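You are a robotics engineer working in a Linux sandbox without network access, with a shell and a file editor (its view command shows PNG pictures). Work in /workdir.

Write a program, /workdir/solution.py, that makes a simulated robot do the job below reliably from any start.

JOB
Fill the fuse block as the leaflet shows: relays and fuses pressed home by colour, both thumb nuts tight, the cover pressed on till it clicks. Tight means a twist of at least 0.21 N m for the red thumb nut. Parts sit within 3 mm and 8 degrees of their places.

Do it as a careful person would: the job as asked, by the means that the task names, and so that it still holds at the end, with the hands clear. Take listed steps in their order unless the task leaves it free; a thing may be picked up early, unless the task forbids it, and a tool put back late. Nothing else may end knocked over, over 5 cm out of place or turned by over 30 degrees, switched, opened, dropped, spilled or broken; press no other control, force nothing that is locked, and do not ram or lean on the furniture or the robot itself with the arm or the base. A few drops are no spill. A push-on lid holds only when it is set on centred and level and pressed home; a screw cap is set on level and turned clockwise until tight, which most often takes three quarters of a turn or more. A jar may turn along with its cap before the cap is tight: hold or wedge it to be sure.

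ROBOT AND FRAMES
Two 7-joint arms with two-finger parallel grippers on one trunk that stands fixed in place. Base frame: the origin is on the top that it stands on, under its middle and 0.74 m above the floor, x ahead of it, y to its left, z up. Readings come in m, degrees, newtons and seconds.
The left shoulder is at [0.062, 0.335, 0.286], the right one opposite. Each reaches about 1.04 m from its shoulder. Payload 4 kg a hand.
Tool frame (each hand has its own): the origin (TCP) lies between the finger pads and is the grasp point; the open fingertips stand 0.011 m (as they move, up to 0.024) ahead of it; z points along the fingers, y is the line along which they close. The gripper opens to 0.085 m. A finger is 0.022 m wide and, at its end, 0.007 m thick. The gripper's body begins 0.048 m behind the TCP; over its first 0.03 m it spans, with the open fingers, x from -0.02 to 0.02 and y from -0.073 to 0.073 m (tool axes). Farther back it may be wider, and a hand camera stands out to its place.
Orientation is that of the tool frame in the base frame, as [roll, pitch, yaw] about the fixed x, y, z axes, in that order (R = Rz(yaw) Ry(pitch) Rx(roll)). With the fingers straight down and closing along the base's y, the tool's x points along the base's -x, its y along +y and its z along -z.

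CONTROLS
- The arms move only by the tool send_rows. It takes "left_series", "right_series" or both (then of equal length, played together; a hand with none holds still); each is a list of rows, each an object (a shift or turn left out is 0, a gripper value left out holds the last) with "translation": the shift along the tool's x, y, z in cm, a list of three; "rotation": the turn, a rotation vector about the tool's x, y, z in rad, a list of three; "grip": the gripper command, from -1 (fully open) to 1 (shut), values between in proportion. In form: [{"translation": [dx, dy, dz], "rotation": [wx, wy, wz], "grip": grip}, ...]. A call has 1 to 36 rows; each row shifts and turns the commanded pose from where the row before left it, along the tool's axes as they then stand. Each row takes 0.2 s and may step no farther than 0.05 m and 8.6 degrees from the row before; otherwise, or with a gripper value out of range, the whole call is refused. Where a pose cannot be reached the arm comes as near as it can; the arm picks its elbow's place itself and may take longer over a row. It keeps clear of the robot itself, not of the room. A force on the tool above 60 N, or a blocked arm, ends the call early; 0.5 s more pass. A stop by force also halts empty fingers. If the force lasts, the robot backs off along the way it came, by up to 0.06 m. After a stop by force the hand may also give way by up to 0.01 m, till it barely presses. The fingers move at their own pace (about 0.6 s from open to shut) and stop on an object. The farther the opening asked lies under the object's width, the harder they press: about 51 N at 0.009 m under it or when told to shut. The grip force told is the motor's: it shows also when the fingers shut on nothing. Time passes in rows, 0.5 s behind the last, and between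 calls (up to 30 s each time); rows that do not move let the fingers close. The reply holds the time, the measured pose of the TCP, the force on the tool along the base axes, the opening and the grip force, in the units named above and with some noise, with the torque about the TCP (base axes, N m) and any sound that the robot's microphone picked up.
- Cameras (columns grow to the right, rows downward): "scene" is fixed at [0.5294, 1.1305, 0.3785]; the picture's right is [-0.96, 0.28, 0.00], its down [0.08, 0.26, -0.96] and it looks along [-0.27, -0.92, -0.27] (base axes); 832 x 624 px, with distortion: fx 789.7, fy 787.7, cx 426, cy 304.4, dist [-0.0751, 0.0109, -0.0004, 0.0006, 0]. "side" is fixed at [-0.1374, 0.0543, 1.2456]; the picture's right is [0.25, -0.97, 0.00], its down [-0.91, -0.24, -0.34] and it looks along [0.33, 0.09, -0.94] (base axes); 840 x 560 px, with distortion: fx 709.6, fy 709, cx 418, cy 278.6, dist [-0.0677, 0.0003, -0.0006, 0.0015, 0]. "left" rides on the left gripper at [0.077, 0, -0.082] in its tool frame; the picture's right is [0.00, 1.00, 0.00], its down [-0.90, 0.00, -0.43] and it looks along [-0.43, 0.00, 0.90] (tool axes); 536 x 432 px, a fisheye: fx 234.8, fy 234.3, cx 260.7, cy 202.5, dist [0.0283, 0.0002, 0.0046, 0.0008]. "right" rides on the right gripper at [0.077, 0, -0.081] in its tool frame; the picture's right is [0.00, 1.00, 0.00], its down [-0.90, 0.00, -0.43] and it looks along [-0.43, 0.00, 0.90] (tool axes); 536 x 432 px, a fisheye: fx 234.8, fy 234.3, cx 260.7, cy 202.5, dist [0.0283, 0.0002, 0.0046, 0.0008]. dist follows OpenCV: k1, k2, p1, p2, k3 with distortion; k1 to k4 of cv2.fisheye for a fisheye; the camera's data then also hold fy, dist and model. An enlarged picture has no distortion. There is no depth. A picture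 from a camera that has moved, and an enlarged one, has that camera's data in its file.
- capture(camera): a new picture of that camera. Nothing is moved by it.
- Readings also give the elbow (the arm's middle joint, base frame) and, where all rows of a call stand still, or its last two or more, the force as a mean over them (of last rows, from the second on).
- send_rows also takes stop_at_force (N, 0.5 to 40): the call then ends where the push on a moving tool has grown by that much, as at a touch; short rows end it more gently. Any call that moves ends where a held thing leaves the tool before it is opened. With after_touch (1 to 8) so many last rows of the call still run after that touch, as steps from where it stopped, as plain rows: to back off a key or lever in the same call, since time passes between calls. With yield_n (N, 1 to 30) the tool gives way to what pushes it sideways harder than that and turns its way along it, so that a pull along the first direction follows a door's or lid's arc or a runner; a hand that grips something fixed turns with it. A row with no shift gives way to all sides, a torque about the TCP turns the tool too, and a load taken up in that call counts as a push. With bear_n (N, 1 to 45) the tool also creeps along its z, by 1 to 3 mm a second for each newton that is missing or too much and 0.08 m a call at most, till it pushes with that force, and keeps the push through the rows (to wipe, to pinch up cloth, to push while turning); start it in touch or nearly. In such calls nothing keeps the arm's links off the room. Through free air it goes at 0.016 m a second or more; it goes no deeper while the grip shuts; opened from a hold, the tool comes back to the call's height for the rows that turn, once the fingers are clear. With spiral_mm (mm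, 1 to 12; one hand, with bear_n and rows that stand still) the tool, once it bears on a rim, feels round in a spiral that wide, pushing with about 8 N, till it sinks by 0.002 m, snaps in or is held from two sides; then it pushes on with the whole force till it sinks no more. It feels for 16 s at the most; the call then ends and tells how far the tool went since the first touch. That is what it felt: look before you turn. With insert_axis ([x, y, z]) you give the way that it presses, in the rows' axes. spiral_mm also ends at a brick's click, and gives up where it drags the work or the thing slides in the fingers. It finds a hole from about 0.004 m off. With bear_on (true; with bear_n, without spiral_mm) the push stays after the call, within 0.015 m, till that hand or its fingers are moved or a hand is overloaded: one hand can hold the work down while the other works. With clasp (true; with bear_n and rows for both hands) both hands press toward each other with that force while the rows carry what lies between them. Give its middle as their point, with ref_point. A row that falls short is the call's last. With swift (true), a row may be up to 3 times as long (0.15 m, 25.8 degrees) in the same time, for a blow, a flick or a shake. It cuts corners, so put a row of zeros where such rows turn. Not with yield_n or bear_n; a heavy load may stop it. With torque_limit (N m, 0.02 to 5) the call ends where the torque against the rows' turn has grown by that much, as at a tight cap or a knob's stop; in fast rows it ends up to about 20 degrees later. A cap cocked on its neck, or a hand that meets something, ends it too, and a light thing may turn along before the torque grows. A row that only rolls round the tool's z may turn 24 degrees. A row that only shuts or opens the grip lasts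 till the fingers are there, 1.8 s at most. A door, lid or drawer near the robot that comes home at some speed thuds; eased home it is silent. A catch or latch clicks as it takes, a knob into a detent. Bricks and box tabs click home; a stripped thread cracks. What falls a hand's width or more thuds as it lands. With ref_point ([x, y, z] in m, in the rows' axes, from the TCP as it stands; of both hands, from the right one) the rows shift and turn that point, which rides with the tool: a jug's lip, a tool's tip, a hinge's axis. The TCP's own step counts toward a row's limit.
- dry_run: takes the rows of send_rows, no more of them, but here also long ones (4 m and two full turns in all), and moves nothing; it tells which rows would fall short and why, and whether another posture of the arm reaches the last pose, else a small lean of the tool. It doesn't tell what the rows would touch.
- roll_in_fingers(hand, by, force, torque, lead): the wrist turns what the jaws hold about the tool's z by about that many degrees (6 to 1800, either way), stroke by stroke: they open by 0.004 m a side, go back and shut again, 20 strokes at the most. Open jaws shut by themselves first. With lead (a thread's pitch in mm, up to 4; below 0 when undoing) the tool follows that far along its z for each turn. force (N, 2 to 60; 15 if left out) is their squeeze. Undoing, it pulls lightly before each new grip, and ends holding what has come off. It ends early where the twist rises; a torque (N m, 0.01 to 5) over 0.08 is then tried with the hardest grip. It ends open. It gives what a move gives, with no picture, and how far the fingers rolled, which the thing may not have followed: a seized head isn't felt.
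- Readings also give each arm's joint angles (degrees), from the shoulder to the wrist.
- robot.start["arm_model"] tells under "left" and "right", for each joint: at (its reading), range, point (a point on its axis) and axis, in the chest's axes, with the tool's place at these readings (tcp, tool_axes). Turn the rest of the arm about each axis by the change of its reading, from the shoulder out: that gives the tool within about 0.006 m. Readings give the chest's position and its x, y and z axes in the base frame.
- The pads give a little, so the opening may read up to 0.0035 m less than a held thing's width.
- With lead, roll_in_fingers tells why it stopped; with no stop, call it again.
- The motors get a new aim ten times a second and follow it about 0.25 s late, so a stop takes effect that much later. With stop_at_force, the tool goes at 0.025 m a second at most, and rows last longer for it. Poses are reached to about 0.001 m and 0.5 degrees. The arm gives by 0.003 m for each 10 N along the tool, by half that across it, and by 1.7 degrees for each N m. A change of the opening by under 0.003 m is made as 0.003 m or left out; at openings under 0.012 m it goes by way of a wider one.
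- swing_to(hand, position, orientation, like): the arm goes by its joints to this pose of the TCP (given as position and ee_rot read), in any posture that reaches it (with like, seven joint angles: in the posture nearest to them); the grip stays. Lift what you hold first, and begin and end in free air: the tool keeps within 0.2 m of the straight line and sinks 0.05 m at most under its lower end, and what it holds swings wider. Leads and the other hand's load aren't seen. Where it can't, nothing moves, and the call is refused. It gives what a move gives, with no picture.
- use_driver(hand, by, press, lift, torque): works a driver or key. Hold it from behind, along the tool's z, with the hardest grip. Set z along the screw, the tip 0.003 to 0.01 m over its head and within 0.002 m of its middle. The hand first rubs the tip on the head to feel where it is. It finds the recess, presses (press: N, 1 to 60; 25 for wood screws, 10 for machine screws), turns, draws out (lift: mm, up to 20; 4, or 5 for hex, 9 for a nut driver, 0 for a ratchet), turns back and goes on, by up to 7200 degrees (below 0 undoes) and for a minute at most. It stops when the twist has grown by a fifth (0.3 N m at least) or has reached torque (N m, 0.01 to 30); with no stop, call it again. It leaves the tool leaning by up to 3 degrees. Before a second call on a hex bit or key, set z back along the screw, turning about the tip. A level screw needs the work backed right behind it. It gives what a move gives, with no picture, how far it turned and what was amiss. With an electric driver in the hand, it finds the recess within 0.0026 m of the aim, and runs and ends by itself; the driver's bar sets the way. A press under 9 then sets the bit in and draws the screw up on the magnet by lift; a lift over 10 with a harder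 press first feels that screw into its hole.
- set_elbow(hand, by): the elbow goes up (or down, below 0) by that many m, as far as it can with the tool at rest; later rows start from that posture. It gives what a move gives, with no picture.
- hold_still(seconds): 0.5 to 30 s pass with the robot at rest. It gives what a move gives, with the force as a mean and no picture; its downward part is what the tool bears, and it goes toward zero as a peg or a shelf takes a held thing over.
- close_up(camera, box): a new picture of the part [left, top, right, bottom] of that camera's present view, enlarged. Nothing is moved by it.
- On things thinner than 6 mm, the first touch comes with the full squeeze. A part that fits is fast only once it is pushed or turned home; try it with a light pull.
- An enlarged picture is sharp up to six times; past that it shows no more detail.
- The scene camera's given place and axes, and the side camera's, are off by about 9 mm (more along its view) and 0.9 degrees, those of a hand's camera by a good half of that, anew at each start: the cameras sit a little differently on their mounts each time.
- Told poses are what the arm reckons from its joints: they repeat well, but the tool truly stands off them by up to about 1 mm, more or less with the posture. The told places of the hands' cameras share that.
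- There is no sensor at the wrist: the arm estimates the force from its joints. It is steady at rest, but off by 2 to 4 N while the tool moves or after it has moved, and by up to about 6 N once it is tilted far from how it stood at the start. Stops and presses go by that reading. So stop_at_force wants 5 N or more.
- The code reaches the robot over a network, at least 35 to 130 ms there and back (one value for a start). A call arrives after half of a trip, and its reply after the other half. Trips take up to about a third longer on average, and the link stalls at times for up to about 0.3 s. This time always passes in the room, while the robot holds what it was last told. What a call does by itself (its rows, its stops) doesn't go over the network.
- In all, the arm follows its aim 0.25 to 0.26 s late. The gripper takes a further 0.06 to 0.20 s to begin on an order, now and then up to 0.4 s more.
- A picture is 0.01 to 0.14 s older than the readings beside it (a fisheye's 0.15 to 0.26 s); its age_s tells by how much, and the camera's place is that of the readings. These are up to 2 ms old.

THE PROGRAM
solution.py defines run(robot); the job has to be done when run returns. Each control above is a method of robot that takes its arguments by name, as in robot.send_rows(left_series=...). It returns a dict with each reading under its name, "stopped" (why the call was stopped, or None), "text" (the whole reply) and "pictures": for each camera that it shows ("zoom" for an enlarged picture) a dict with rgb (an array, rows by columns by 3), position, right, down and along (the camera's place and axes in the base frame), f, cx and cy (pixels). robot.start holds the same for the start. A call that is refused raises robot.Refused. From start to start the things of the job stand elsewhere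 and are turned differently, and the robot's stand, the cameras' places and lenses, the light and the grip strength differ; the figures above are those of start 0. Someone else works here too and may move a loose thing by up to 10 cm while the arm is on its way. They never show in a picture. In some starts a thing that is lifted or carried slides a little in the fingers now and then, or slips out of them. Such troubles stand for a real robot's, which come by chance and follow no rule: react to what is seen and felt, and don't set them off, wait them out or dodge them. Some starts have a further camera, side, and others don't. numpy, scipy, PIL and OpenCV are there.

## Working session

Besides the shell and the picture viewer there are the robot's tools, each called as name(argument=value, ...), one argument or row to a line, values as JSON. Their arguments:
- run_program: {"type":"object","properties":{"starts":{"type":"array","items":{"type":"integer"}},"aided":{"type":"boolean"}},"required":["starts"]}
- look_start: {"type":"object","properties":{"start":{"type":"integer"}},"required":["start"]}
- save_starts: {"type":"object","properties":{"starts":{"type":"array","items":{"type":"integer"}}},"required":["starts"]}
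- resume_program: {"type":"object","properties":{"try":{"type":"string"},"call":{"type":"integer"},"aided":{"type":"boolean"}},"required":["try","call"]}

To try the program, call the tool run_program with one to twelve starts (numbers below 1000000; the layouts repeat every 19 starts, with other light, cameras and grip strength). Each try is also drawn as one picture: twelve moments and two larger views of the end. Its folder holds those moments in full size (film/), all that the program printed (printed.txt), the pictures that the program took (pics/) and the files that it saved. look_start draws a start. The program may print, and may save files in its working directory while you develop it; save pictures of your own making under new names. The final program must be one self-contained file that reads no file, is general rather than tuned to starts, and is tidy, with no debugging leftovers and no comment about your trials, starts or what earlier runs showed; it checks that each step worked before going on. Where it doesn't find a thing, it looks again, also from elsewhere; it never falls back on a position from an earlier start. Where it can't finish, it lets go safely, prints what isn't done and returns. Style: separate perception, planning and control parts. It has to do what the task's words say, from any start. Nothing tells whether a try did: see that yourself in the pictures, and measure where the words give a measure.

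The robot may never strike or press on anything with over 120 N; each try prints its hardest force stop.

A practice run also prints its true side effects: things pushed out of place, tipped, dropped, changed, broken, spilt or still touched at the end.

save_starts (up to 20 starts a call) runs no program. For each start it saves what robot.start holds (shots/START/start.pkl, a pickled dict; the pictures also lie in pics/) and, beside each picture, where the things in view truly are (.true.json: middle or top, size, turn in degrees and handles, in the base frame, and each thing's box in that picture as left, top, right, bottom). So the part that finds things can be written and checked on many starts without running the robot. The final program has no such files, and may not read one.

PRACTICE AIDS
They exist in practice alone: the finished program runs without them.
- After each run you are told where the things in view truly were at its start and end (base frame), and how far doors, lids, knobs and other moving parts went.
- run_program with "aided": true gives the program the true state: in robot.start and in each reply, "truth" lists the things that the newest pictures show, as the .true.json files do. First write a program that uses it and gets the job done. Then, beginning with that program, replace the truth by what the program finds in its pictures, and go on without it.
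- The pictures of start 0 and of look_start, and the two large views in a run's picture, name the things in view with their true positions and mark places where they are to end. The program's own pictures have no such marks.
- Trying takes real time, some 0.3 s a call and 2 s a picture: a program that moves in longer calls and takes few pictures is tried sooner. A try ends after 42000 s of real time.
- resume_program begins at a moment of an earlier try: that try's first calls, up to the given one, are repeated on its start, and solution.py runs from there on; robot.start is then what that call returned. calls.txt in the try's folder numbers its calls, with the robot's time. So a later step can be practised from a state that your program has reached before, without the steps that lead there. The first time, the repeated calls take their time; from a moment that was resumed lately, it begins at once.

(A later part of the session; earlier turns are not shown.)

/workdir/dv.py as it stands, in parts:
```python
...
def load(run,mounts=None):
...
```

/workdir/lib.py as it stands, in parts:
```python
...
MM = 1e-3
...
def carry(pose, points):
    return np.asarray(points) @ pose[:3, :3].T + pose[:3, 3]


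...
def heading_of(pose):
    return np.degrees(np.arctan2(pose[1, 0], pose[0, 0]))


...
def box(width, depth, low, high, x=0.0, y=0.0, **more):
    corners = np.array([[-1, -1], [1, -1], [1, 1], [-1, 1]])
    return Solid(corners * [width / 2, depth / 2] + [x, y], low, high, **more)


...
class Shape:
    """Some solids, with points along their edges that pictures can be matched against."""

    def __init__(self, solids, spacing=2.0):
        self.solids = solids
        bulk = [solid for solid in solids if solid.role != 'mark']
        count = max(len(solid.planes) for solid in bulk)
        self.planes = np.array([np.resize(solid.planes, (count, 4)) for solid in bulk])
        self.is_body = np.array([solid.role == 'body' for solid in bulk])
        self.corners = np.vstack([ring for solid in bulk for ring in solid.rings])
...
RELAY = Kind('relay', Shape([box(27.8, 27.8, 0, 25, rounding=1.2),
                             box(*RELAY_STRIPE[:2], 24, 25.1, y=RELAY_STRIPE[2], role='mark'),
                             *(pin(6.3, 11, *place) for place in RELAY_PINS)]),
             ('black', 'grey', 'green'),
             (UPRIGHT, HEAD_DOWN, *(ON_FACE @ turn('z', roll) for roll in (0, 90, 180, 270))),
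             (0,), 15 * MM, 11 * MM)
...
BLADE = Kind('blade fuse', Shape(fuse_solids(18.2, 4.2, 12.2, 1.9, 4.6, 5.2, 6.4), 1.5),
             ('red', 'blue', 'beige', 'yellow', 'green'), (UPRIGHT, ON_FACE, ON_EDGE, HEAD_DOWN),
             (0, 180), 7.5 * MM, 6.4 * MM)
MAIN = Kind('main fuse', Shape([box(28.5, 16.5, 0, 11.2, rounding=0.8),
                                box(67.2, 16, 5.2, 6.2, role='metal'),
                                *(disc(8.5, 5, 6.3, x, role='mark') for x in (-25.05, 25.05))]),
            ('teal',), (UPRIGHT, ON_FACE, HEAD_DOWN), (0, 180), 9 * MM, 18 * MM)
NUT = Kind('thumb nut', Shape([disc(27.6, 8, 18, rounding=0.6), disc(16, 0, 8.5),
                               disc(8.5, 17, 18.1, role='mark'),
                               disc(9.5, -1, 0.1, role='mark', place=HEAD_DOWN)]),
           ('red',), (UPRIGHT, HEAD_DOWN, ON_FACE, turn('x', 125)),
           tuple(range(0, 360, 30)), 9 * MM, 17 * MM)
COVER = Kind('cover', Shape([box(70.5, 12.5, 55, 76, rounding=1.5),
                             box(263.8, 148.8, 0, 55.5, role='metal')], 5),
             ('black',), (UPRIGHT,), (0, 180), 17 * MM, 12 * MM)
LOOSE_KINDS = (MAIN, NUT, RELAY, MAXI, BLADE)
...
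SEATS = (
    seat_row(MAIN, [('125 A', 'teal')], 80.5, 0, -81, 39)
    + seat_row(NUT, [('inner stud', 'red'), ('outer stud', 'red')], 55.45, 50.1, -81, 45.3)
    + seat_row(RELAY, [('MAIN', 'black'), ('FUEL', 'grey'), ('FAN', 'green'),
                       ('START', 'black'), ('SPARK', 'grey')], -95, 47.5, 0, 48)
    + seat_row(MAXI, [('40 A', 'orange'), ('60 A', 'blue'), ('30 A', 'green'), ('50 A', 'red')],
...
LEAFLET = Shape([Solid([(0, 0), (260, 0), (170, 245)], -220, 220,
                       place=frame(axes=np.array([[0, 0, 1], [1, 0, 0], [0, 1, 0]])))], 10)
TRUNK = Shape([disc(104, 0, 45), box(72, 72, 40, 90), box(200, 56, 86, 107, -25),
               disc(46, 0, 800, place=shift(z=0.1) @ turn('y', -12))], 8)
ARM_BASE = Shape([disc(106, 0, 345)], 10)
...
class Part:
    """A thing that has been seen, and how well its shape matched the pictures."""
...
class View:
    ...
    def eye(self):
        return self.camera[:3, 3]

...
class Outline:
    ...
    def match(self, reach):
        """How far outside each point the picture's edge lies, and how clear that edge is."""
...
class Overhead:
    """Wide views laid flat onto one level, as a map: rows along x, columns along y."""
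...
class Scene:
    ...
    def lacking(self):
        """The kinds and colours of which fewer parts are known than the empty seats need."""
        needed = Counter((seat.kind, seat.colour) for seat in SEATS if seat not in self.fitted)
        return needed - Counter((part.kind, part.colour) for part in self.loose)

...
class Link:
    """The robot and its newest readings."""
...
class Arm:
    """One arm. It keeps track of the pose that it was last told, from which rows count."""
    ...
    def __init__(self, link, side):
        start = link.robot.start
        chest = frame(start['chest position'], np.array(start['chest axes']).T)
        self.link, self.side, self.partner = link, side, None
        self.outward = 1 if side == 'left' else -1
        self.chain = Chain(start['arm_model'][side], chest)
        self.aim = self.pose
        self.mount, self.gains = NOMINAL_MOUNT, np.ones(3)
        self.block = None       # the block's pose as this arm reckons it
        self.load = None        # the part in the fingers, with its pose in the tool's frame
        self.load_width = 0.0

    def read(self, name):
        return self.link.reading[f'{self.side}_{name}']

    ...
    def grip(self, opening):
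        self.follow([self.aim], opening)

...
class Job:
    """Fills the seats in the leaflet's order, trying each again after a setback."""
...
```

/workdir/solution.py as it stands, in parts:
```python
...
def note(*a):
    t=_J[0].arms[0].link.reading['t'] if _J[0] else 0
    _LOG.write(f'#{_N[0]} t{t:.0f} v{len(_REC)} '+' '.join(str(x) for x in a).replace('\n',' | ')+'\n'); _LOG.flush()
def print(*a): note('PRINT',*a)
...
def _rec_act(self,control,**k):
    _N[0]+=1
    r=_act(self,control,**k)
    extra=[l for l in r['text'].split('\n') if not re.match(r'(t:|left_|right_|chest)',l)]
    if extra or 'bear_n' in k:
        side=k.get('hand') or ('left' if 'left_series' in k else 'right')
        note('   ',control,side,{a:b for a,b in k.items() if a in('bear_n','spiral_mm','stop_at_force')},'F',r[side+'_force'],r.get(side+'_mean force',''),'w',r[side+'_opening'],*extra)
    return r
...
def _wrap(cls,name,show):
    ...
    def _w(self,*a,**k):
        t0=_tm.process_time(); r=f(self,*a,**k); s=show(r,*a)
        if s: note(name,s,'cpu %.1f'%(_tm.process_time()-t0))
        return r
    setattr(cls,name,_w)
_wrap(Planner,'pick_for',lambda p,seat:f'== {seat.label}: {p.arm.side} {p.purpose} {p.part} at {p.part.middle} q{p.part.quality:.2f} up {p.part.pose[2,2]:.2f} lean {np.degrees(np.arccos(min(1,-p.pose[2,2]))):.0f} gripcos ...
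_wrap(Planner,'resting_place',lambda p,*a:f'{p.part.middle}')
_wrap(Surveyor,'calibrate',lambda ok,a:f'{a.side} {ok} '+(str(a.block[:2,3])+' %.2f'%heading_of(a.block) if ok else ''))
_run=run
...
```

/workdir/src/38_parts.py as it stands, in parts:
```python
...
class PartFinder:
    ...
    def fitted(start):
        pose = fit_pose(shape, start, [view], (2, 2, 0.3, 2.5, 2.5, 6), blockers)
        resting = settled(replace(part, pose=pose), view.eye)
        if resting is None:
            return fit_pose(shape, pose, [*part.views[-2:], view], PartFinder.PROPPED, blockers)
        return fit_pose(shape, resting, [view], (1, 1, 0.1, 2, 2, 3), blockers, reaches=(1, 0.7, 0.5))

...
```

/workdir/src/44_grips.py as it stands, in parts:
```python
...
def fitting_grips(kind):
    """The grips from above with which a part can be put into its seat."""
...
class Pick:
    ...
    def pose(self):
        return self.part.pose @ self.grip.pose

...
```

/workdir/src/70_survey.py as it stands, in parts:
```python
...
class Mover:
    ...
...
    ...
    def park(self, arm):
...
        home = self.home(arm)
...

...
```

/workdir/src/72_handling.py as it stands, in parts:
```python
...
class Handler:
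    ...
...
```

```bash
s=s.replace("6 * sum(d < 8 * MM and a < 8 for d, a in gaps)","5 * sum(angle < 8 for _, angle in gaps)")
s=s.replace('''        return {arm: sorted((way for way in ways[arm] if way[0] < np.inf), key=lambda way: way[0]) for arm in ways}
''','''        least = min(cost for arm in ways for cost, _ in ways[arm])
        return {arm: sorted(((cost - least, grip) for cost, grip in ways[arm] if cost < np.inf), key=lambda way: way[0])
                for arm in ways}
''')
s=s.replace('''        """For each arm, the grips with which it can fill a seat, and what each costs."""''','''        """For each arm, the grips with which it can fill a seat, and how much more than the best each costs."""''')
s=s.replace('''            raise Setback(f'no grip is free on the {seat.colour} {seat.kind.name}')
        return best
''','''            raise Setback(f'no grip is free on the {seat.colour} {seat.kind.name}')
        self.tried.append(best.pose)
        return best
''')
s=s.replace('''        return cost + self.crowding(pick.grip, pick.drawn_back, self.scene.bodies(without=pick.part), [pick.part.body])
''','''        cost += 40 * max(0.0, 0.7 - pick.part.quality)
        return cost + self.crowding(pick.grip, pick.drawn_back, self.scene.bodies(without=pick.part), [pick.part.body])
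''')
a=s.index('    def resting_place(')
s=s[:a]+'''    def showing(self, arm):
        """Tool poses at which an arm shows the part in its hand to the other one, and that one looks at it."""
        tips = arm.load_grip.pose @ shift(z=tip_reach(arm.load_width))
        looks = [(0.0, Grip(backed(tips @ turn('x', side) @ turn('z', roll), 0.06), 0.02))
                 for side in (90, -90) for roll in (90, -90)]
        part, look = self.meeting(arm, arm.load_grip, looks)
        return part @ arm.load_grip.pose, part @ look.pose

    def resting_place(self, arm, seat):
        """Where an arm can lay its part on the bare bench, if possible so that it can go on to its seat."""
        load, grip, shape = arm.load, arm.load_grip, arm.load.kind.shape
        options, bodies = [], self.scene.bodies()
        spots = self.scene.free_spots(min(shape.radius, 0.07))[:40]
        for rest, twin, heading in itertools.product(load.kind.rests, load.kind.twins, range(0, 360, 30)):
            pose = turn('z', heading) @ rest @ turn('z', twin) @ frame(-shape.middle)
            lean = 1 + (pose @ grip.pose)[2, 2]
            if lean < 0.4:
                low = lowest([(shape, pose), (hand_shape(grip.width), pose @ grip.pose)])
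                options += [(number / 4 + 10 * np.linalg.norm(spot - arm.pose[:2, 3]) + 10 * lean,
                             Part(load.kind, load.colour, shift(*spot, 0.7 * MM - low) @ pose, 1.0))
                            for number, spot in enumerate(spots)]
        places = (Pick(arm, part, grip, 'move') for _, part in sorted(options, key=lambda pair: pair[0]))
        places = (place for place in places if self.pick_cost(place) < 8 and room([place.part.body], bodies) > 10 * MM)
        places, ways = list(itertools.islice(places, 8)), self.fitting_ways(seat)
        if not places:
            raise Setback(f'there is no place to set the {load} down')
        return next((place for place in places if self.useful_pick([place.part], ways)[1] < 24), places[0])
'''
s=s.replace('''        """Where the giving hand best holds a part out to the other one: its tool's pose, and the cost."""''','''        """The pose in which a hand best holds a part out, and the other hand's grip on it."""''')
s=s.replace('''        best, cost = cheapest(options, lambda option: self.meeting_cost(giver, giving, *option))
        return (best[0] @ giving.pose if best else None), cost
''','''        best, _ = cheapest(options, lambda option: self.meeting_cost(giver, giving, *option))
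        if best is None:
            raise Setback('the hands find no way to meet')
        return best
''')
open('src/44_grips.py','w').write(s)

s=open('src/60_control.py').read()
s=s.replace("raise Setback(f'{control} was refused: {refusal}') from None","raise Refusal(f'{control} was refused: {refusal}') from None")
s=s.replace('''        self.clicks = 0     # how many snaps and clicks have been heard
''','''        self.clicks = 0     # how many snaps and clicks have been heard
        self.busy = None    # the arm that moved last
''')
s=s.replace('''        return self.load is not None and abs(self.opening - self.load_width) < 2.5 * MM
''','''        return self.load is not None and self.opening > 2 * MM
''')
s=s.replace('''        for first in range(0, len(poses), 36):''','''        self.link.busy = self
        for first in range(0, len(poses), 36):''')
s=s.replace('''            astray = stopped or 'bear_n' in options or distance > 4 * MM or angle > 2
            self.aim = self.pose if astray else batch[-1]
''','''            self.aim = self.pose if stopped or distance > 4 * MM or angle > 2 else batch[-1]
''')
a=s.index('    def bear('); b=s.index('    def grip(')
s=s[:a]+'''    @contextlib.contextmanager
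    def reaching_in(self, way_out):
        """Whatever happens meanwhile, the hand comes back afterwards in a direction, slowly at first."""
        start = self.aim
        try:
            yield
        finally:
            depth = max((start - self.aim)[:3, 3] @ way_out, 20 * MM)
            clear, back = (frame(distance * way_out) @ self.aim for distance in (15 * MM, depth))
            self.follow(straight(self.aim, clear, 6 * MM) + straight(clear, back, 0.02) + [back] * 2)

    def bear(self, force, seconds, **options):
        """Push straight down with a force, and leave off again; returns the pose that the tool got to."""
        self.follow([self.aim] * round(seconds / 0.2), bear_n=force, insert_axis=(-self.aim[2, :3]).tolist(), **options)
        self.swing(Stance(self, self.pose, self.joints, 0))
        return self.aim

    def roll(self, degrees, torque, lead):
        """Turn what is between the jaws, stroke by stroke; tells whether the twist rose to the torque."""
        reply = self.link.act('roll_in_fingers', hand=self.side, by=degrees, force=15, torque=torque, lead=lead)
        self.swing(Stance(self, self.pose, self.joints, 0))
        return 'rose to the torque' in reply['text']

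'''+s[b:]
s=s.replace('''        angles = Rotation.from_matrix(goal.pose[:3, :3]).as_euler('xyz', degrees=True)
''','''        self.link.busy = self
        angles = Rotation.from_matrix(goal.pose[:3, :3]).as_euler('xyz', degrees=True)
''')
open('src/60_control.py','w').write(s)

s=open('src/70_survey.py').read()
a=s.index('    def go('); b=s.index('    def look(')
s=s[:a]+'''    def go(self, goal, alone=True):
        """Swing to a stance; the other arm makes way where it has to, unless it has to stay."""
        if goal is None:
            raise Setback('a pose is out of reach')
        if goal.travel < 0.5 or self.travel(goal, 5 if alone else 40):
            return
        for idle in ([goal.arm.partner], [goal.arm, goal.arm.partner]) if alone else ():
            if any([self.park(arm) for arm in idle]) or len(idle) == 1:
                if self.travel(goal, 40):
                    return
        raise Setback(f'the {goal.arm.side} arm finds no free way')

    def travel(self, goal, detours):
        """Tells whether the arm got to its goal, by one of the first so many ways."""
        for refusals in range(1 + detours // 15):
            route = next(itertools.islice(self.router.routes(goal, detours), refusals, None), None)
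            if route is None:
                break
            with contextlib.suppress(Refusal):
                for leg in route:
                    goal.arm.swing(leg)
                return True
        return False

    def park(self, arm):
        """Tells whether the arm moved to its place at the side."""
        home = self.home(arm)
        return home.travel > 10 and self.travel(home, 40)

'''+s[b:]
s=s.replace('''    def take_in(self, view, thorough=False):
        """Drop the parts that a close view shows to be gone, and add the new ones in it."""
        scene = self.scene
        scene.loose = [part for part in scene.loose if refit(part, view, scene.bodies(without=part)) is not False]
''','''    def check_tray(self):
        """Look whether the tray still stands where it did; if not, find it and its parts anew."""
        last = self.scene.tray
        pose, _ = self.locate(TRAY, last, 0.33)
        if pose is None or gap_between(pose, last)[0] > 4 * MM:
            self.scene.loose = [part for part in self.scene.loose if room([part.body], [(TRAY, last)]) > 2 * MM]
            self.find_tray(self.overview())

    def find(self, seat, near):
        """Tells whether a part for the seat is known, if need be after looking for one."""
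        if not self.scene.loose_for(seat):
            self.check_tray()
            if seat.kind is COVER:
                self.find_cover(self.overview())
            else:
                self.search(near, lambda: self.scene.loose_for(seat))
        return bool(self.scene.loose_for(seat))

    def take_in(self, view, wanted=None, thorough=False):
        """Drop the parts that a close view shows to be gone, and add the new ones in it."""
        scene = self.scene
        scene.loose = [part for part in scene.loose if refit(part, view, scene, part is wanted) is not False]
''')
s=s.replace('''            tiles = [tile for tile in grid if np.linalg.norm(tile - centre[:2]) < radius and self.scene.bench.near(tile)
                     and tuple(tile) not in looked]''','''            tiles = [tile for tile in np.maximum(grid[grid[:, 0] > -0.07], [0.08, -np.inf])
                     if np.linalg.norm(tile - centre[:2]) < radius and self.scene.bench.near(tile) and tuple(tile) not in looked]''')
s=s.replace("return self.scene.loose.append(Part(COVER, 'black', pose, views=[view]))","return self.scene.loose.append(Part(COVER, 'black', pose, 1.0, [view]))")
s=s.replace("lambda: not self.scene.lacking()","lambda: not self.scene.lacking()")
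open('src/70_survey.py','w').write(s)
E
./py -c "import sys; print(sys.version)"; cat py
cat > src/72_handling.py <<'E'
# ======================================================================================
# Control: taking parts up, passing them on and setting them down
# ======================================================================================

TOUCH = 14      # the force at which a careful approach stops


class Handler:
    """Brings a part into a hand, in a grip with which it can be fitted."""

    def __init__(self, scene, planner, mover, surveyor):
        self.scene, self.planner, self.mover, self.surveyor = scene, planner, mover, surveyor

    def fetch(self, seat):
        """Returns the arm that then holds the part for a seat."""
        for _ in range(3):
            pick = self.approach(seat)
            self.take_up(pick)
            if pick.purpose == 'fit':
                return pick.arm
            if pick.purpose == 'pass':
                self.hand_over(pick.arm, seat)
                return pick.arm.partner
            self.set_down(pick.arm, seat)
        raise Setback('the part does not come to lie where it can be gripped')

    def approach(self, seat):
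        """Hover over a part for the seat until a close look agrees with the plan."""
        for _ in range(4):
            pick = self.planner.pick_for(seat)
            arm, planned = pick.arm, pick.pose
            arm.grip(pick.grip.opening)
            self.mover.go(stance(arm, pick.drawn_back(HOVER)))
            arm.settle()
            self.surveyor.take_in(close_look(arm, pick.part, 0.13), pick.part)
            if pick.part not in self.scene.loose:
                raise Setback(f'the {pick.part} is no longer where it was')
            if pick := self.planner.adjusted(pick, planned):
                distance, angle = gap_between(pick.pose, planned)
                if distance < 8 * MM and angle < 15:
                    return pick
        raise Setback('the part does not lie as it seemed to')

    def take_up(self, pick):
        arm, part = pick.arm, pick.part
        with arm.reaching_in(pick.way_out):
            arm.slide(pick.drawn_back(25 * MM), 0.02, rest=2)
            if refit(part, close_look(arm, part, 0.06), self.scene, closely=True) is False:
                self.scene.loose.remove(part)
                raise Setback(f'the {part} is no longer where it was')
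            pick = self.planner.adjusted(pick, pick.pose) or pick
            self.scene.loose.remove(part)
            self.close_in(arm, pick.drawn_back(12 * MM), part, pick.grip)
        check_hold(arm)

    @staticmethod
    def close_in(arm, standoff, part, grip):
        """Go from a pose just short of a part to a grip on it, and shut the jaws."""
        arm.slide(standoff, 7 * MM)
        arm.slide(part.pose @ grip.pose, 4 * MM, rest=1, stop_at_force=TOUCH)
        arm.grip(0)
        note('shut', arm.side, 'w %.1f for %.1f' % (arm.opening / MM, grip.width / MM))
        if abs(arm.opening - grip.width) > 2.5 * MM:
            arm.grip(max(grip.opening, arm.opening + 4 * MM))
            raise Setback(f'the {arm.side} hand did not get hold of the {part}')
        arm.load, arm.load_width = replace(part, pose=invert(arm.pose) @ part.pose, views=[]), grip.width
        arm.load.pose = between_pads(arm.load)

    def hand_over(self, giver, seat):
        taker, ways = giver.partner, self.planner.fitting_ways(seat)[giver.partner]
        for _ in range(3):
            offer, grip = self.planner.meeting(giver, giver.load_grip, ways)
            self.mover.go(stance(giver, offer @ giver.load_grip.pose))
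            check_hold(giver)
            taker.grip(grip.opening)
            planned = giver.load_in_place.pose @ grip.pose
            self.mover.go(stance(taker, backed(planned, HOVER)), alone=False)
            taker.settle()
            measure_load(giver, (giver, taker))
            with taker.reaching_in(-planned[:3, 2]):
                if self.take_over(giver, ways, planned):
                    return check_hold(taker)
        raise Setback('the hands do not come together')

    def take_over(self, giver, ways, planned):
        """Tells whether the other hand took the part from a hand, with its tool near a planned pose."""
        taker = giver.partner
        for last_look in (False, True):
            part, grip = giver.load_in_place, self.planner.taking(giver, ways, planned)
            if grip is None:
                return False
            if not last_look:
                taker.slide(backed(part.pose @ grip.pose, 25 * MM), 0.02, rest=2)
                measure_load(giver, (giver, taker))
        self.close_in(taker, backed(part.pose @ grip.pose, 10 * MM), part, grip)
        giver.grip(giver.load_grip.opening)
        giver.load = None
        giver.withdraw(-giver.aim[:3, 2], HOVER)
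        return True

    def inspect(self, arm):
        """Show the part in a hand to the other one's camera, to learn just how it lies in the fingers."""
        showing, looking = self.planner.showing(arm)
        self.mover.go(stance(arm, showing))
        check_hold(arm)
        self.mover.go(stance(arm.partner, looking), alone=False)
        arm.partner.settle()
        measure_load(arm, (arm, arm.partner))

    def set_down(self, arm, seat):
        """Lay the part in a hand on the bare bench, and look how it has come to rest."""
        place = self.planner.resting_place(arm, seat)
        self.mover.go(stance(arm, place.drawn_back(HOVER)))
        check_hold(arm)
        with arm.reaching_in(place.way_out):
            arm.slide(place.drawn_back(15 * MM), 0.02)
            arm.follow(straight(arm.aim, place.pose, 3 * MM), stop_at_force=TOUCH)
            arm.grip(place.grip.opening)
            arm.load = None
        if place.part.kind is COVER:
            self.scene.loose.append(place.part)
        self.surveyor.take_in(close_look(arm, place.part, 0.13))


def check_hold(arm):
    if not arm.holding:
        raise Setback(f'the {arm.load} has slipped out of the {arm.side} hand')


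def close_look(arm, part, width):
    """A view of a part's body, at least that wide."""
    return arm.close_view(part.middle, max(width, 2.6 * min(part.kind.shape.radius, 0.09)))


def measure_load(arm, onlookers, width=0.06):
    """Look with the cameras of some arms how a part lies in a hand.

    Returns the last view, and whether the part still lay as it was thought to.
    """
    check_hold(arm)
    part = arm.load_in_place
    views = [close_look(onlooker, part, width) for onlooker in onlookers]
    pose, quality = fit_held(part, arm.pose, views)
    note('measure_load', arm.side, len(views), 'moved', (carry(invert(arm.pose), replace(part, pose=pose).middle) - arm.load.middle) / MM, 'ang %.1f q %.2f' % (gap_between(pose, part.pose)[1], quality))
    if quality < 0.5 and len(views) > 1:
        raise Setback(f'it is not to be seen how the {part} lies in the fingers')
    if part.kind is RELAY:
        pose = first_of(stripe_turned(replace(part, pose=pose), views[-1]), pose)
    moved = np.linalg.norm(carry(pose, part.kind.shape.middle) - part.middle)
    if quality > 0.5:
        arm.load.pose = invert(arm.pose) @ pose
    return views[-1], quality > 0.5 and moved < 1.6 * MM and gap_between(pose, part.pose)[1] < 5
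E
cat > src/74_fitting.py <<'E'
# ======================================================================================
# Control: putting parts into their seats
# ======================================================================================

NUT_TORQUE = 0.3    # N m; tight is 0.21
NUT_PITCH = 1.25    # mm
HOME = 3 * MM       # how far over its seat a part may seem to be when it is home


class Fitter:
    """Sets the part in a hand into its seat, makes it fast and checks that it is."""

    def __init__(self, scene, planner, mover, handler):
        self.scene, self.planner, self.mover, self.handler = scene, planner, mover, handler

    def fit(self, arm, seat):
        misses = 0
        for _ in range(6):
            pose = self.hover(arm, seat)
            with arm.reaching_in(upward(arm.aim)):
                goal = self.line_up(arm, seat, pose)
                clicks = arm.link.clicks
                if goal is not None and self.enter(arm, seat, goal, feel=misses > 0):
                    part = replace(arm.load, pose=goal)
                    tight = seat.kind is NUT and self.tighten(arm)
                    arm.grip(arm.load_width + RELEASE)
                    arm.load = None
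                    break
            misses += goal is not None
            if misses == 3:
                self.planner.tried.append(tool_for(arm, goal, 0))
                raise Setback(f'the {arm.load} does not go in')
            self.handler.inspect(arm)
        else:
            raise Setback(f'the {arm.load} does not stay put in the fingers')
        self.confirm(arm, seat, part, fast=tight or seat.kind is MAIN or arm.link.clicks > clicks)

    def hover(self, arm, seat):
        """Carry the part over its seat; returns the pose on the block that it is to end in."""
        pose, _ = self.planner.seating(arm, seat, arm.load_grip)
        if pose is None:
            raise Setback(f'the {arm.side} arm cannot seat the {arm.load} as it is held')
        self.mover.go(stance(arm, tool_for(arm, arm.block @ pose, HOVER)))
        check_hold(arm)
        return pose

    @staticmethod
    def line_up(arm, seat, pose):
        """See the part and its seat in one view. Returns the pose to end in; None if the part has slid."""
        goal = arm.block @ pose
        arm.slide(tool_for(arm, goal, seat.kind.engage + 12 * MM), 0.02, rest=2)
        view, unmoved = measure_load(arm, [arm], 0.11)
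        block = local_block(view, arm.block, goal[:3, 3])
        note('line_up', seat.label, arm.side, 'lean %.0f' % np.degrees(np.arccos(-arm.pose[2, 2])), 'block', None if block is None else ((block - arm.block)[:3, 3] / MM).round(1))
        return first_of(block, arm.block) @ pose if unmoved else None

    @staticmethod
    def enter(arm, seat, goal, feel):
        """Lower the part into its seat, and press it home if it is a push fit. Tells whether it went in."""
        kind, clicks = seat.kind, arm.link.clicks

        def push(force, seconds, **options):
            height = (arm.bear(force, seconds, **options) @ arm.load.pose - goal)[2, 3]
            note('pushed', force, 'h %.1f' % (height / MM), ((arm.load_in_place.pose - goal)[:2, 3] / MM).round(1))
            check_hold(arm)
            return height < kind.engage - 2.5 * MM

        arm.slide(tool_for(arm, goal, kind.engage + 3 * MM), 4 * MM, rest=1, stop_at_force=TOUCH)
        inside = push(10, 1.8)
        if not inside and (feel or kind is not BLADE):
            inside = push(12, 2.0, spiral_mm=4)
        if kind in (MAIN, NUT) or not inside and kind is not BLADE:
            return inside
        for force in (30, 45):
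            if arm.link.clicks == clicks:
                inside = push(force, 2.0)
        return inside or arm.link.clicks > clicks

    @staticmethod
    def tighten(arm):
        """Tells whether the nut was run down until it was tight."""
        return any(arm.roll(1800, NUT_TORQUE, NUT_PITCH) for _ in range(6))

    def confirm(self, arm, seat, part, fast):
        """Look whether a part that has been let go is home; a push fit that is not gets pressed on its top."""
        seen = self.look_at(arm, part)
        if seen is not None and seat.kind not in (MAIN, NUT) and (not fast or (seen - part.pose)[2, 3] > HOME):
            self.press_top(arm, replace(part, pose=seen))
            seen, fast = self.look_at(arm, part), True
        if seen is None:
            raise Setback(f'the {part} is not in its seat')
        if not fast or (seen - part.pose)[2, 3] > HOME:
            self.scene.loose.append(replace(part, pose=seen))
            raise Setback(f'the {part} is not home')
        self.scene.fitted[seat] = part

    def look_at(self, arm, part):
        """The pose in which a part stands in its seat, or None if it is not there."""
        shape, bodies, views = part.kind.shape, self.scene.bodies(), [close_look(arm, part, 0.08)]
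        poses = [fit_pose(shape, shift(z=lift) @ part.pose, views, (0.5, 0.5, 2, 3, 3, 1), bodies)
                 for lift in np.arange(0, part.kind.engage, 2.5 * MM)]
        pose, quality = best_of(shape, poses, views, bodies)
        note('look_at', part, 'off', ((pose - part.pose)[:3, 3] / MM).round(1), 'ang %.1f q %.2f' % (gap_between(pose, part.pose)[1], quality))
        return pose if quality > 0.5 else None

    @staticmethod
    def press_top(arm, part):
        """Press on a part's top with the tips of the shut fingers."""
        top = carry(part.pose, [0, 0, part.kind.shape.high[2]])
        lower_end = np.clip(-arm.aim[2, 0] / 0.1, -1, 1) * (PAD_WIDTH / 2 - 2 * MM)
        touching = frame(top, arm.aim[:3, :3]) @ shift(x=-lower_end, z=-tip_reach(0))
        arm.grip(0)
        with arm.reaching_in(upward(touching)):
            arm.slide(above(touching, 15 * MM), 0.02)
            arm.slide(above(touching, 3 * MM), 4 * MM, rest=1, stop_at_force=TOUCH)
            arm.bear(10, 1.0)
            arm.bear(45, 2.4)
        arm.grip(part.kind.size[1] + 2 * RELEASE)
        arm.settle()


def tool_for(arm, goal, height):
    """The tool's pose with the part in the hand at some height over a goal."""
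    return shift(z=height) @ goal @ invert(arm.load.pose)
E
cat > src/80_job.py <<'E'
# ======================================================================================
# The job
# ======================================================================================

class Job:
    """Fills the seats in the leaflet's order, trying each again after a setback."""
    ATTEMPTS = 8

    def __init__(self, robot):
        self.link = Link(robot)
        self.arms = left, right = Arm(self.link, 'left'), Arm(self.link, 'right')
        left.partner, right.partner = right, left
        self.scene = Scene([(TRUNK, UPRIGHT), *((ARM_BASE, shift(*arm.chain.shoulder[:2])) for arm in self.arms)])
        self.mover, self.planner = Mover(self.arms, self.scene), Planner(self.arms, self.scene)
        self.surveyor = Surveyor(self.arms, self.scene, self.mover)
        self.handler = Handler(self.scene, self.planner, self.mover, self.surveyor)
        self.fitter = Fitter(self.scene, self.planner, self.mover, self.handler)

    def do(self):
        if self.persist('survey', self.surveyor.begin):
            for seat in SEATS:
                if all(other in self.scene.fitted for other in beneath(seat)):
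                    self.persist(str(seat), functools.partial(self.fill, seat))
                    self.persist(str(seat), functools.partial(self.empty_hands, seat))
        self.persist('hands', self.clear_hands)
        undone = [str(seat) for seat in SEATS if seat not in self.scene.fitted]
        print('Not done: ' + ', '.join(undone) if undone else 'The fuse block is filled and covered.')

    def persist(self, label, step):
        """Tells whether a step worked out in one of its attempts."""
        for _ in range(self.ATTEMPTS):
            try:
                step()
                return True
            except Setback as setback:
                print(f'{label}: {setback}')
        return False

    def fill(self, seat):
        trouble_spot = self.link.busy.pose[:3, 3]
        self.empty_hands(seat)
        if self.surveyor.find(seat, trouble_spot):
            self.fitter.fit(self.handler.fetch(seat), seat)
        else:
            print(f'{seat}: no such part is to be seen')

    def empty_hands(self, seat):
        for arm in self.arms:
            if arm.holding:
                self.handler.set_down(arm, seat)
            arm.load = None

    def clear_hands(self):
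        for arm in self.arms:
            self.mover.go(self.mover.home(arm))


def beneath(seat):
    """The seats that have to be filled before a seat can be."""
    return [other for other in SEATS[:SEATS.index(seat)] if seat.kind is COVER or seat.kind is NUT and other.kind is MAIN]


def run(robot):
    Job(robot).do()
E
./py - <<'E'
def sub(path, old, new, count=1):
    s=open(path).read(); assert old in s, (path, old); open(path,'w').write(s.replace(old,new,count))
sub('src/20_things.py','''    colour: str
    pose: np.ndarray


def seat_row''','''    colour: str
    pose: np.ndarray

    def __str__(self):
        return f'{self.colour} {self.kind.name} ({self.label})'


def seat_row''')
s=open('src/60_control.py').read()
a=s.index('    @contextlib.contextmanager'); b=s.index('    def bear(')
s=s[:a]+'''    def withdraw(self, direction, distance):
        """Draw the hand back, slowly at first, and come to rest."""
        clear, back = (frame(length * direction) @ self.aim for length in (15 * MM, max(distance, 20 * MM)))
        self.follow(straight(self.aim, clear, 6 * MM) + straight(clear, back, 0.02) + [back] * 2)

    @contextlib.contextmanager
    def reaching_in(self, way_out):
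        """Whatever happens meanwhile, the hand comes back afterwards in a direction."""
        start = self.aim
        try:
            yield
        finally:
            self.withdraw(way_out, (start - self.aim)[:3, 3] @ way_out)

'''+s[b:]
open('src/60_control.py','w').write(s)
s=open('src/44_grips.py').read()
a=s.index('    def taking('); b=s.index('    def meeting_cost(')
s=s[:a]+'''    def taking(self, giver, ways, planned):
        """The grip near a planned tool pose with which the other hand takes over what a hand holds out, or None."""
        giving, part = giver.load_grip, giver.load_in_place.pose
        turns = [(cost, gap_between(part @ grip.pose, planned)[1], grip) for cost, grip in ways]
        options = [(cost + angle / 5, grip) for cost, angle, grip in turns if angle < 25]
        return cheapest(options, lambda grip: 0.0 if leaves_room(giving, grip) else np.inf)[0]

'''+s[b:]
open('src/44_grips.py','w').write(s)
sub('src/70_survey.py','''        """Find the large things, and how each camera sits on its hand."""
        feet = list(self.scene.fixtures)
        for ahead in (0.35, 0.43, 0.3):
            self.scene.fixtures = [*feet, self.UNSEEN]
            views = self.overview(ahead)
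            for block, _ in spot_block(views):
                self.scene.fixtures, self.scene.block, self.scene.tray = list(feet), block, None
                self.scene.tray = spot_tray(views, self.scene.bodies())[0][0]
                self.scene.fixtures.append((LEAFLET, spot_leaflet(views, self.scene.bodies())[0][0]))
                self.scene.fixtures += spot_clutter(views, self.scene.bodies())
                if all(self.calibrate(arm) for arm in self.arms):
                    self.scene.block = between(*(arm.block for arm in self.arms), 0.5)
                    self.find_tray(views)
                    self.find_cover(views)
                    return
        raise Setback('the fuse block is not to be seen')

    def overview(self, ahead=0.35):
        """Wide views of the whole bench."""
        views = []
''','''        """Find the block, how each camera sits on its hand, and then all else."""
        scene = self.scene
        scene.fixtures, scene.loose = [*self.feet, self.UNSEEN], []
        views = self.overview()
        for block, _ in spot_block(views):
            scene.fixtures, scene.block, scene.tray = list(self.feet), block, None
            scene.tray = spot_tray(views, scene.bodies())[0][0]
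            scene.fixtures.append((LEAFLET, spot_leaflet(views, scene.bodies())[0][0]))
            scene.fixtures += spot_clutter(views, scene.bodies())
            if all(self.calibrate(arm) for arm in self.arms):
                scene.block = between(*(arm.block for arm in self.arms), 0.5)
                self.find_tray(views)
                self.find_cover(views)
                small_parts_known = lambda: all(kind is COVER for kind, _ in scene.lacking())
                return self.search(between(scene.tray, scene.block, 0.25)[:3, 3], small_parts_known)
        raise Setback('the fuse block is not to be seen')

    def overview(self):
        """Wide views of the whole bench, each time from a little elsewhere."""
        views, ahead = [], next(self.distances)
''')
sub('src/70_survey.py','''        self.arms, self.scene, self.mover = arms, scene, mover
''','''        self.arms, self.scene, self.mover = arms, scene, mover
        self.feet = list(scene.fixtures)
        self.distances = itertools.cycle((0.35, 0.42, 0.3))
''')
E
```

```text
3.13.15 (main, Aug  5 2026, 12:25:43) [GCC 15.3.0]
#!/bin/bash
cd /workdir; OMP_NUM_THREADS=1 OPENBLAS_NUM_THREADS=1 PYTHONPATH=$PYTHONPATH:/workdir exec python "$@"
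```

```bash
cd /workdir && git reset -q; printf 'runs/\nshots/\nv/\n*.png\n*.pkl\n*.npy\n__pycache__/\nstart0/\nlooks/\n' > .gitignore; git gc -q --prune=now; du -sh .git; ./py - <<'E'
def sub(path, old, new, count=1):
    s=open(path).read(); assert old in s, (path, old); open(path,'w').write(s.replace(old,new,count))
sub('src/70_survey.py','''        if goal.travel < 0.5 or self.travel(goal, 5 if alone else 40):
            return
        for idle in ([goal.arm.partner], [goal.arm, goal.arm.partner]) if alone else ():
            if any([self.park(arm) for arm in idle]) or len(idle) == 1:
                if self.travel(goal, 40):
                    return
''','''        if goal.travel < 0.5 or self.travel(goal, 5 if alone else 40):
            return
        for making_way in ([goal.arm.partner], [goal.arm, goal.arm.partner]) if alone else ():
            for arm in making_way:
                self.park(arm)
            if self.travel(goal, 40):
                return
''')
sub('src/70_survey.py','''        """Tells whether the arm moved to its place at the side."""
        home = self.home(arm)
        return home.travel > 10 and self.travel(home, 40)
''','''        if self.home(arm).travel > 10:
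            self.travel(self.home(arm), 40)
''')
sub('src/44_grips.py',"for side in (90, -90) for roll in (90, -90)]","for side in (90, -90) for roll in (0, 180)]")
sub('src/74_fitting.py',"            self.handler.inspect(arm)\n","            if seat.kind is not COVER:\n                self.handler.inspect(arm)\n")
E
cat > build.py <<'E'
import sys,glob,re
parts=[open(f).read().strip('\n') for f in sorted(glob.glob('/workdir/src/*.py'))]
lib='\n\n\n'.join(parts)+'\n'
clean=re.sub(r'(?m)^ *note\(.*\n','',lib)
open('/workdir/lib.py','w').write(lib+'\n\ndef note(*a): pass\n')
open('/workdir/final.py','w').write(clean)
files=[a for a in sys.argv[1:] if a.endswith('.py')]; opts=[a for a in sys.argv[1:] if '=' in a]
text=clean
if files: text=lib+'\n\n_OPT=dict('+', '.join(opts)+')\n'+''.join('\n\n'+open(f).read() for f in files)
open('/workdir/solution.py','w').write(text)
compile(text,'solution.py','exec')
print(len(clean.split('\n')),'lines')
E
cat > dev/rec.py <<'E'
import pickle as _pk, time as _tm, traceback as _tb, sys as _sys, builtins as _bi, glob as _gl
_REC=[]; _LOG=open('log.txt','w'); _J=[None]; _N=[0]; _SN={}; _P=[0]; _TR=[None]; _T0=_tm.time()
np.set_printoptions(precision=3,suppress=True,linewidth=200)
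class _Abort(Exception): pass
def note(*a):
    t=_J[0].link.reading['t'] if _J[0] else 0
    _LOG.write(f'#{_N[0]} t{t:.0f} v{len(_REC)} '+' '.join(str(x.round(1) if isinstance(x,np.ndarray) and np.abs(x).max()>0.0 and a[0] in('measure_load',) else x) for x in a).replace('\n',' | ')+'\n'); _LOG.flush()
def print(*a):
    note('PRINT',*a); _P[0]+=1
    _bi.print(*a)
    if _P[0]>_OPT.get('setbacks',12): raise _Abort('too many setbacks')
def _stack(): return [f.name for f in _tb.extract_stack()][-12:-2]
def _pt(p): return (p.kind.name,p.colour,p.pose.copy(),p.quality)
def _state():
    sc=_J[0].scene
    return dict(block=sc.block,tray=sc.tray,fixtures=[(None,p) if s in(TRUNK,ARM_BASE,LEAFLET) else ((s.low,s.high),p) for s,p in sc.fixtures],loose=[_pt(p) for p in sc.loose],fitted={SEATS.index(s):_pt(p) for s,p in sc.fitted.items()},
      loads={a.side:(_pt(a.load),a.load_width) for a in _J[0].arms if a.load})
_KEEP=('overview','calibrate','locate','search','approach','take_up','hand_over','take_over','inspect','set_down','line_up','look_at','check_tray','find_cover')
class _Spy:
    def __init__(s,r,start): s._r=r; s.start=start; s.Refused=r.Refused
    def __getattr__(s,n):
        def f(**k):
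            _N[0]+=1; r=getattr(s._r,n)(**k)
            if r.get('pictures') and 'truth' in r: _TR[0]=r['truth']
            return r
        return f
_view_of=Arm.view_of
def _rec_view_of(self,pic):
    v=_view_of(self,pic)
    if pic is not self.link.robot.start['pictures'][self.side]:
        meta={k:x for k,x in pic.items() if k!='rgb'}; st=_stack()
        _REC.append(dict(tag='wide' if 'overview' in st else '/'.join(n for n in st if n in _KEEP),meta=meta,png=cv2.imencode('.jpg',pic['rgb'],[cv2.IMWRITE_JPEG_QUALITY,98,cv2.IMWRITE_JPEG_SAMPLING_FACTOR,cv2.IMWRITE_JPEG_SAMPLING_FACTOR_444])[1],tool=self.pose,opening=self.opening,side=self.side,joints=self.joints,t=self.link.reading['t'],
            partner=(self.partner.opening,self.partner.pose),state=_state(),truth=_TR[0]))
    return v
Arm.view_of=_rec_view_of
def _err(part,axes=np.eye(3)):
    T=_TR[0]
    if not T or part.kind in(NUT,COVER): return ''
    T=T['things'] if isinstance(T,dict) else T
    c=carry(part.pose,np.mean(part.kind.shape.bounds,0)); T=[t for t in T if 'centre' in t]
    if not T: return ''
    t=min(T,key=lambda t:np.linalg.norm(c-t['centre']))
    return 'err %s tilt %s/%.0f'%(((c-t['centre'])@axes/MM).round(1),t.get('tilt'),np.degrees(np.arccos(np.clip(part.pose[2,2],-1,1))))
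_act=Link.act
def _rec_act(self,control,**k):
    r=_act(self,control,**k)
    extra=[l for l in r['text'].split('\n') if l.strip() and not re.match(r'(t:|left_|right_|chest|(left|right) joints allow)',l)]
    if extra or 'bear_n' in k:
        side=k.get('hand') or ('left' if 'left_series' in k else 'right')
        note('   ',control,side,*[f'{a}={b}' for a,b in k.items() if a in('bear_n','spiral_mm','stop_at_force')],'F',r[side+'_force'],'w',r[side+'_opening'],*extra)
    if r['t']>_OPT.get('tmax',3500): _OPT['tmax']=1e9; raise _Abort('too long')
    return r
Link.act=_rec_act
def _wrap(cls,name,show):
    f=getattr(cls,name)
    def _w(self,*a,**k):
        t0=_tm.process_time(); r=f(self,*a,**k); s=show(r,self,*a)
        if s: note(name,s,'cpu %.1f'%(_tm.process_time()-t0) if _tm.process_time()-t0>2 else '')
        return r
    setattr(cls,name,_w)
_wrap(Planner,'pick_for',lambda p,_,seat:f'== {seat}: {p.arm.side} {p.purpose} at {p.part.middle} q{p.part.quality:.2f} up {p.part.pose[2,2]:.2f} lean {np.degrees(np.arccos(min(1,-p.pose[2,2]))):.0f} gripcost {p.grip.cost:.1f}')
_wrap(Planner,'resting_place',lambda p,*a:f'{p.part.middle}')
_wrap(Surveyor,'calibrate',lambda ok,_,a:f'{a.side} {ok} '+(str(a.block[:2,3])+' %.2f'%heading_of(a.block) if ok else ''))
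_wrap(Surveyor,'begin',lambda _,s:f'{len(s.scene.loose)} {[(k.name,c) for k,c in s.scene.lacking()]}')
_ml=measure_load
def measure_load(arm,*a):
    r=_ml(arm,*a); e=_err(arm.load_in_place,arm.pose[:3,:3])
    if e: note('      held',e)
    return r
_fill=Job.fill
def _rec_fill(self,seat):
    i=SEATS.index(seat)
    if i>_OPT.get('until',99): raise _Abort('until')
    _SN[_N[0]]=dict(seat=i,state=_state(),aims={a.side:a.aim for a in self.arms},busy=self.link.busy.side)
    note('snapshot seat',i,'real %.0f'%(_tm.time()-_T0))
    return _fill(self,seat)
Job.fill=_rec_fill
def _restore(J,d,call):
    K={k.name:k for k in LOOSE_KINDS+(COVER,)}; mk=lambda t:Part(K[t[0]],t[1],t[2],t[3]); sn=d['snaps'][call]; st=sn['state']; sc=J.scene
    sc.fixtures=[([TRUNK,ARM_BASE,ARM_BASE,LEAFLET][k] if b is None else Shape([box(*(b[1]-b[0])[:2]/MM,b[0][2]/MM,b[1][2]/MM)],10),p) for k,(b,p) in enumerate(st['fixtures'])]
    sc.block,sc.tray,sc.loose,sc.fitted=st['block'],st['tray'],[mk(p) for p in st['loose']],{SEATS[k]:mk(p) for k,p in st['fitted'].items()}
    sc.bench=Overhead.__new__(Overhead); sc.bench.bench=sc.bench.seen=d['bench']
    for a in J.arms:
        a.mount,a.block,a.gains,a.aim=d['mounts'][a.side],d['blocks'][a.side],d['gains'][a.side],sn['aims'][a.side]
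        if a.side in st['loads']: a.load,a.load_width=mk(st['loads'][a.side][0]),st['loads'][a.side][1]
        if a.side==sn['busy']: J.link.busy=a
    J.surveyor.begin=lambda:None
    f=J.fill; J.fill=lambda seat:f(seat) if SEATS.index(seat)>=sn['seat'] else None
    _N[0]=call
def run(robot):
    start=robot.start; d=None
    if 'resume' in _OPT:
        d=_pk.load(open(_gl.glob('/workdir/runs/%03d*/rec.pkl'%_OPT['resume'][0])[0],'rb')); del d['views']
        start={**d['start'],**{k:v for k,v in start.items() if k!='pictures'},'arm_model':d['start']['arm_model']}
    J=_J[0]=Job(_Spy(robot,start))
    if d: _restore(J,d,_OPT['resume'][1])
    try: (globals().get('_test') or Job.do)(J)
    except _Abort as e: note('ABORT',e); _bi.print('ABORT',e)
    except Exception: note('CRASH',_tb.format_exc()); _bi.print(_tb.format_exc()[-900:])
    finally:
        note('END real %.0f cpu %.0f'%(_tm.time()-_T0,_tm.process_time()))
        _pk.dump(dict(views=_REC,mounts={a.side:a.mount for a in J.arms},blocks={a.side:a.block for a in J.arms},gains={a.side:a.gains for a in J.arms},end=_state(),snaps=_SN,
            bench=J.scene.bench.bench if J.scene.bench else None,start={k:v for k,v in start.items() if k!='truth'}),open('rec.pkl','wb'))
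E
cat > lg <<'E'
#!/bin/bash
# condensed log: ./lg 015 [width] [grep -v pattern]
cat runs/$1*/log.txt | grep -v -E "${3:-snapshot}" | cut -c1-${2:-200}
E
python build.py dev/rec.py && ./py - <<'E'
from lib import *
print([round(g.width/MM,1) for g in fitting_grips(RELAY)[:3]], [ (round(g.width/MM,1),round(g.cost,1)) for g in fitting_grips(BLADE)[:6]], [round(g.width/MM,1) for g in fitting_grips(COVER)[:3]],[round(g.width/MM,1) for g in fitting_grips(MAIN)[:3]],[round(g.width/MM,1) for g in fitting_grips(NUT)[:3]])
E
```

```text
2370 lines
[np.float64(27.8), np.float64(27.8), np.float64(27.8)] [(np.float64(5.1), 0.0), (np.float64(5.1), 1.4), (np.float64(5.1), 4.0), (np.float64(5.1), 3.3), (np.float64(5.1), 4.8), (np.float64(5.1), 7.3)] [np.float64(12.5), np.float64(12.5), np.float64(12.5)] [np.float64(16.5), np.float64(16.5), np.float64(16.5)] [np.float64(27.6), np.float64(27.6), np.float64(27.6)]bash: git: command not found
bash: git: command not found
du: cannot access '.git': No such file or directory
```

```bash
cd /workdir && rm -f .gitignore; mkdir -p bak && cp -r src bak/src_015 && python build.py dev/rec.py setbacks=5
```

```text
2370 lines
```

run_program(
  starts=[21],
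  aided=true,
)

```text
start 21: the program ran to its end; ended at 1039 s after 429 calls; force stops 1, the hardest at 112 N; side effects: none; picture: runs/015_start21/film.png
truly, at the start (base frame, m): main fuse middle [0.385, -0.223, 0.028], turned -85.0 degrees; black plug-in relay middle [0.428, -0.135, 0.025], turned -85.0 degrees; grey plug-in relay middle [0.419, -0.04, 0.025], turned -85.0 degrees; green plug-in relay middle [0.432, -0.183, 0.025], turned -85.0 degrees; black plug-in relay middle [0.436, -0.231, 0.025], turned -85.0 degrees; grey plug-in relay middle [0.424, -0.088, 0.025], turned -85.0 degrees; orange maxi fuse middle [0.368, -0.124, 0.023], turned -85.0 degrees; blue maxi fuse middle [0.361, -0.041, 0.023], turned -85.0 degrees; green maxi fuse middle [0.372, -0.166, 0.023], turned -85.0 degrees; red maxi fuse middle [0.365, -0.083, 0.023], turned -85.0 degrees; red blade fuse middle [0.09, -0.051, 0.002], turned -125.0 degrees; blue blade fuse middle [0.367, 0.04, 0.002], turned -41.0 degrees; beige blade fuse middle [0.318, -0.186, 0.021], turned -85.0 degrees; yellow blade fuse middle [0.277, 0.037, 0.002], turned -16.0 degrees; blue blade fuse middle [0.121, -0.101, 0.002], turned 174.0 degrees; green blade fuse middle [0.128, 0.075, 0.002], turned -57.0 degrees
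truly, at the end (base frame, m): main fuse middle [0.277, 0.108, 0.045], turned -90.0 degrees; black plug-in relay middle [0.359, 0.286, 0.055], turned -90.0 degrees; grey plug-in relay middle [0.359, 0.238, 0.056], turned -90.0 degrees; green plug-in relay middle [0.359, 0.19, 0.055], turned -90.0 degrees; black plug-in relay middle [0.359, 0.142, 0.055], turned -90.0 degrees; grey plug-in relay middle [0.359, 0.094, 0.056], turned -90.0 degrees; orange maxi fuse middle [0.3, 0.293, 0.055], turned -90.0 degrees; blue maxi fuse middle [0.3, 0.254, 0.054], turned -90.0 degrees; green maxi fuse middle [0.3, 0.215, 0.054], turned -90.0 degrees; red maxi fuse middle [0.3, 0.176, 0.054], turned -90.0 degrees; red blade fuse middle [0.278, 0.272, 0.041], turned 121.0 degrees; blue blade fuse middle [0.367, 0.04, 0.002], turned -41.0 degrees; beige blade fuse middle [0.318, -0.186, 0.021], turned -85.0 degrees; yellow blade fuse middle [0.277, 0.037, 0.002], turned -16.0 degrees; blue blade fuse middle [0.121, -0.101, 0.002], turned 174.0 degrees; green blade fuse middle [0.128, 0.075, 0.002], turned -57.0 degrees
red blade fuse (10 A): the red blade fuse is not home
red blade fuse (10 A): the right hand did not get hold of the red blade fuse
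red blade fuse (10 A): no grip is free on the red blade fuse
red blade fuse (10 A): no grip is free on the red blade fuse
red blade fuse (10 A): no grip is free on the red blade fuse
red blade fuse (10 A): no grip is free on the red blade fuse
ABORT too many setbacks
```

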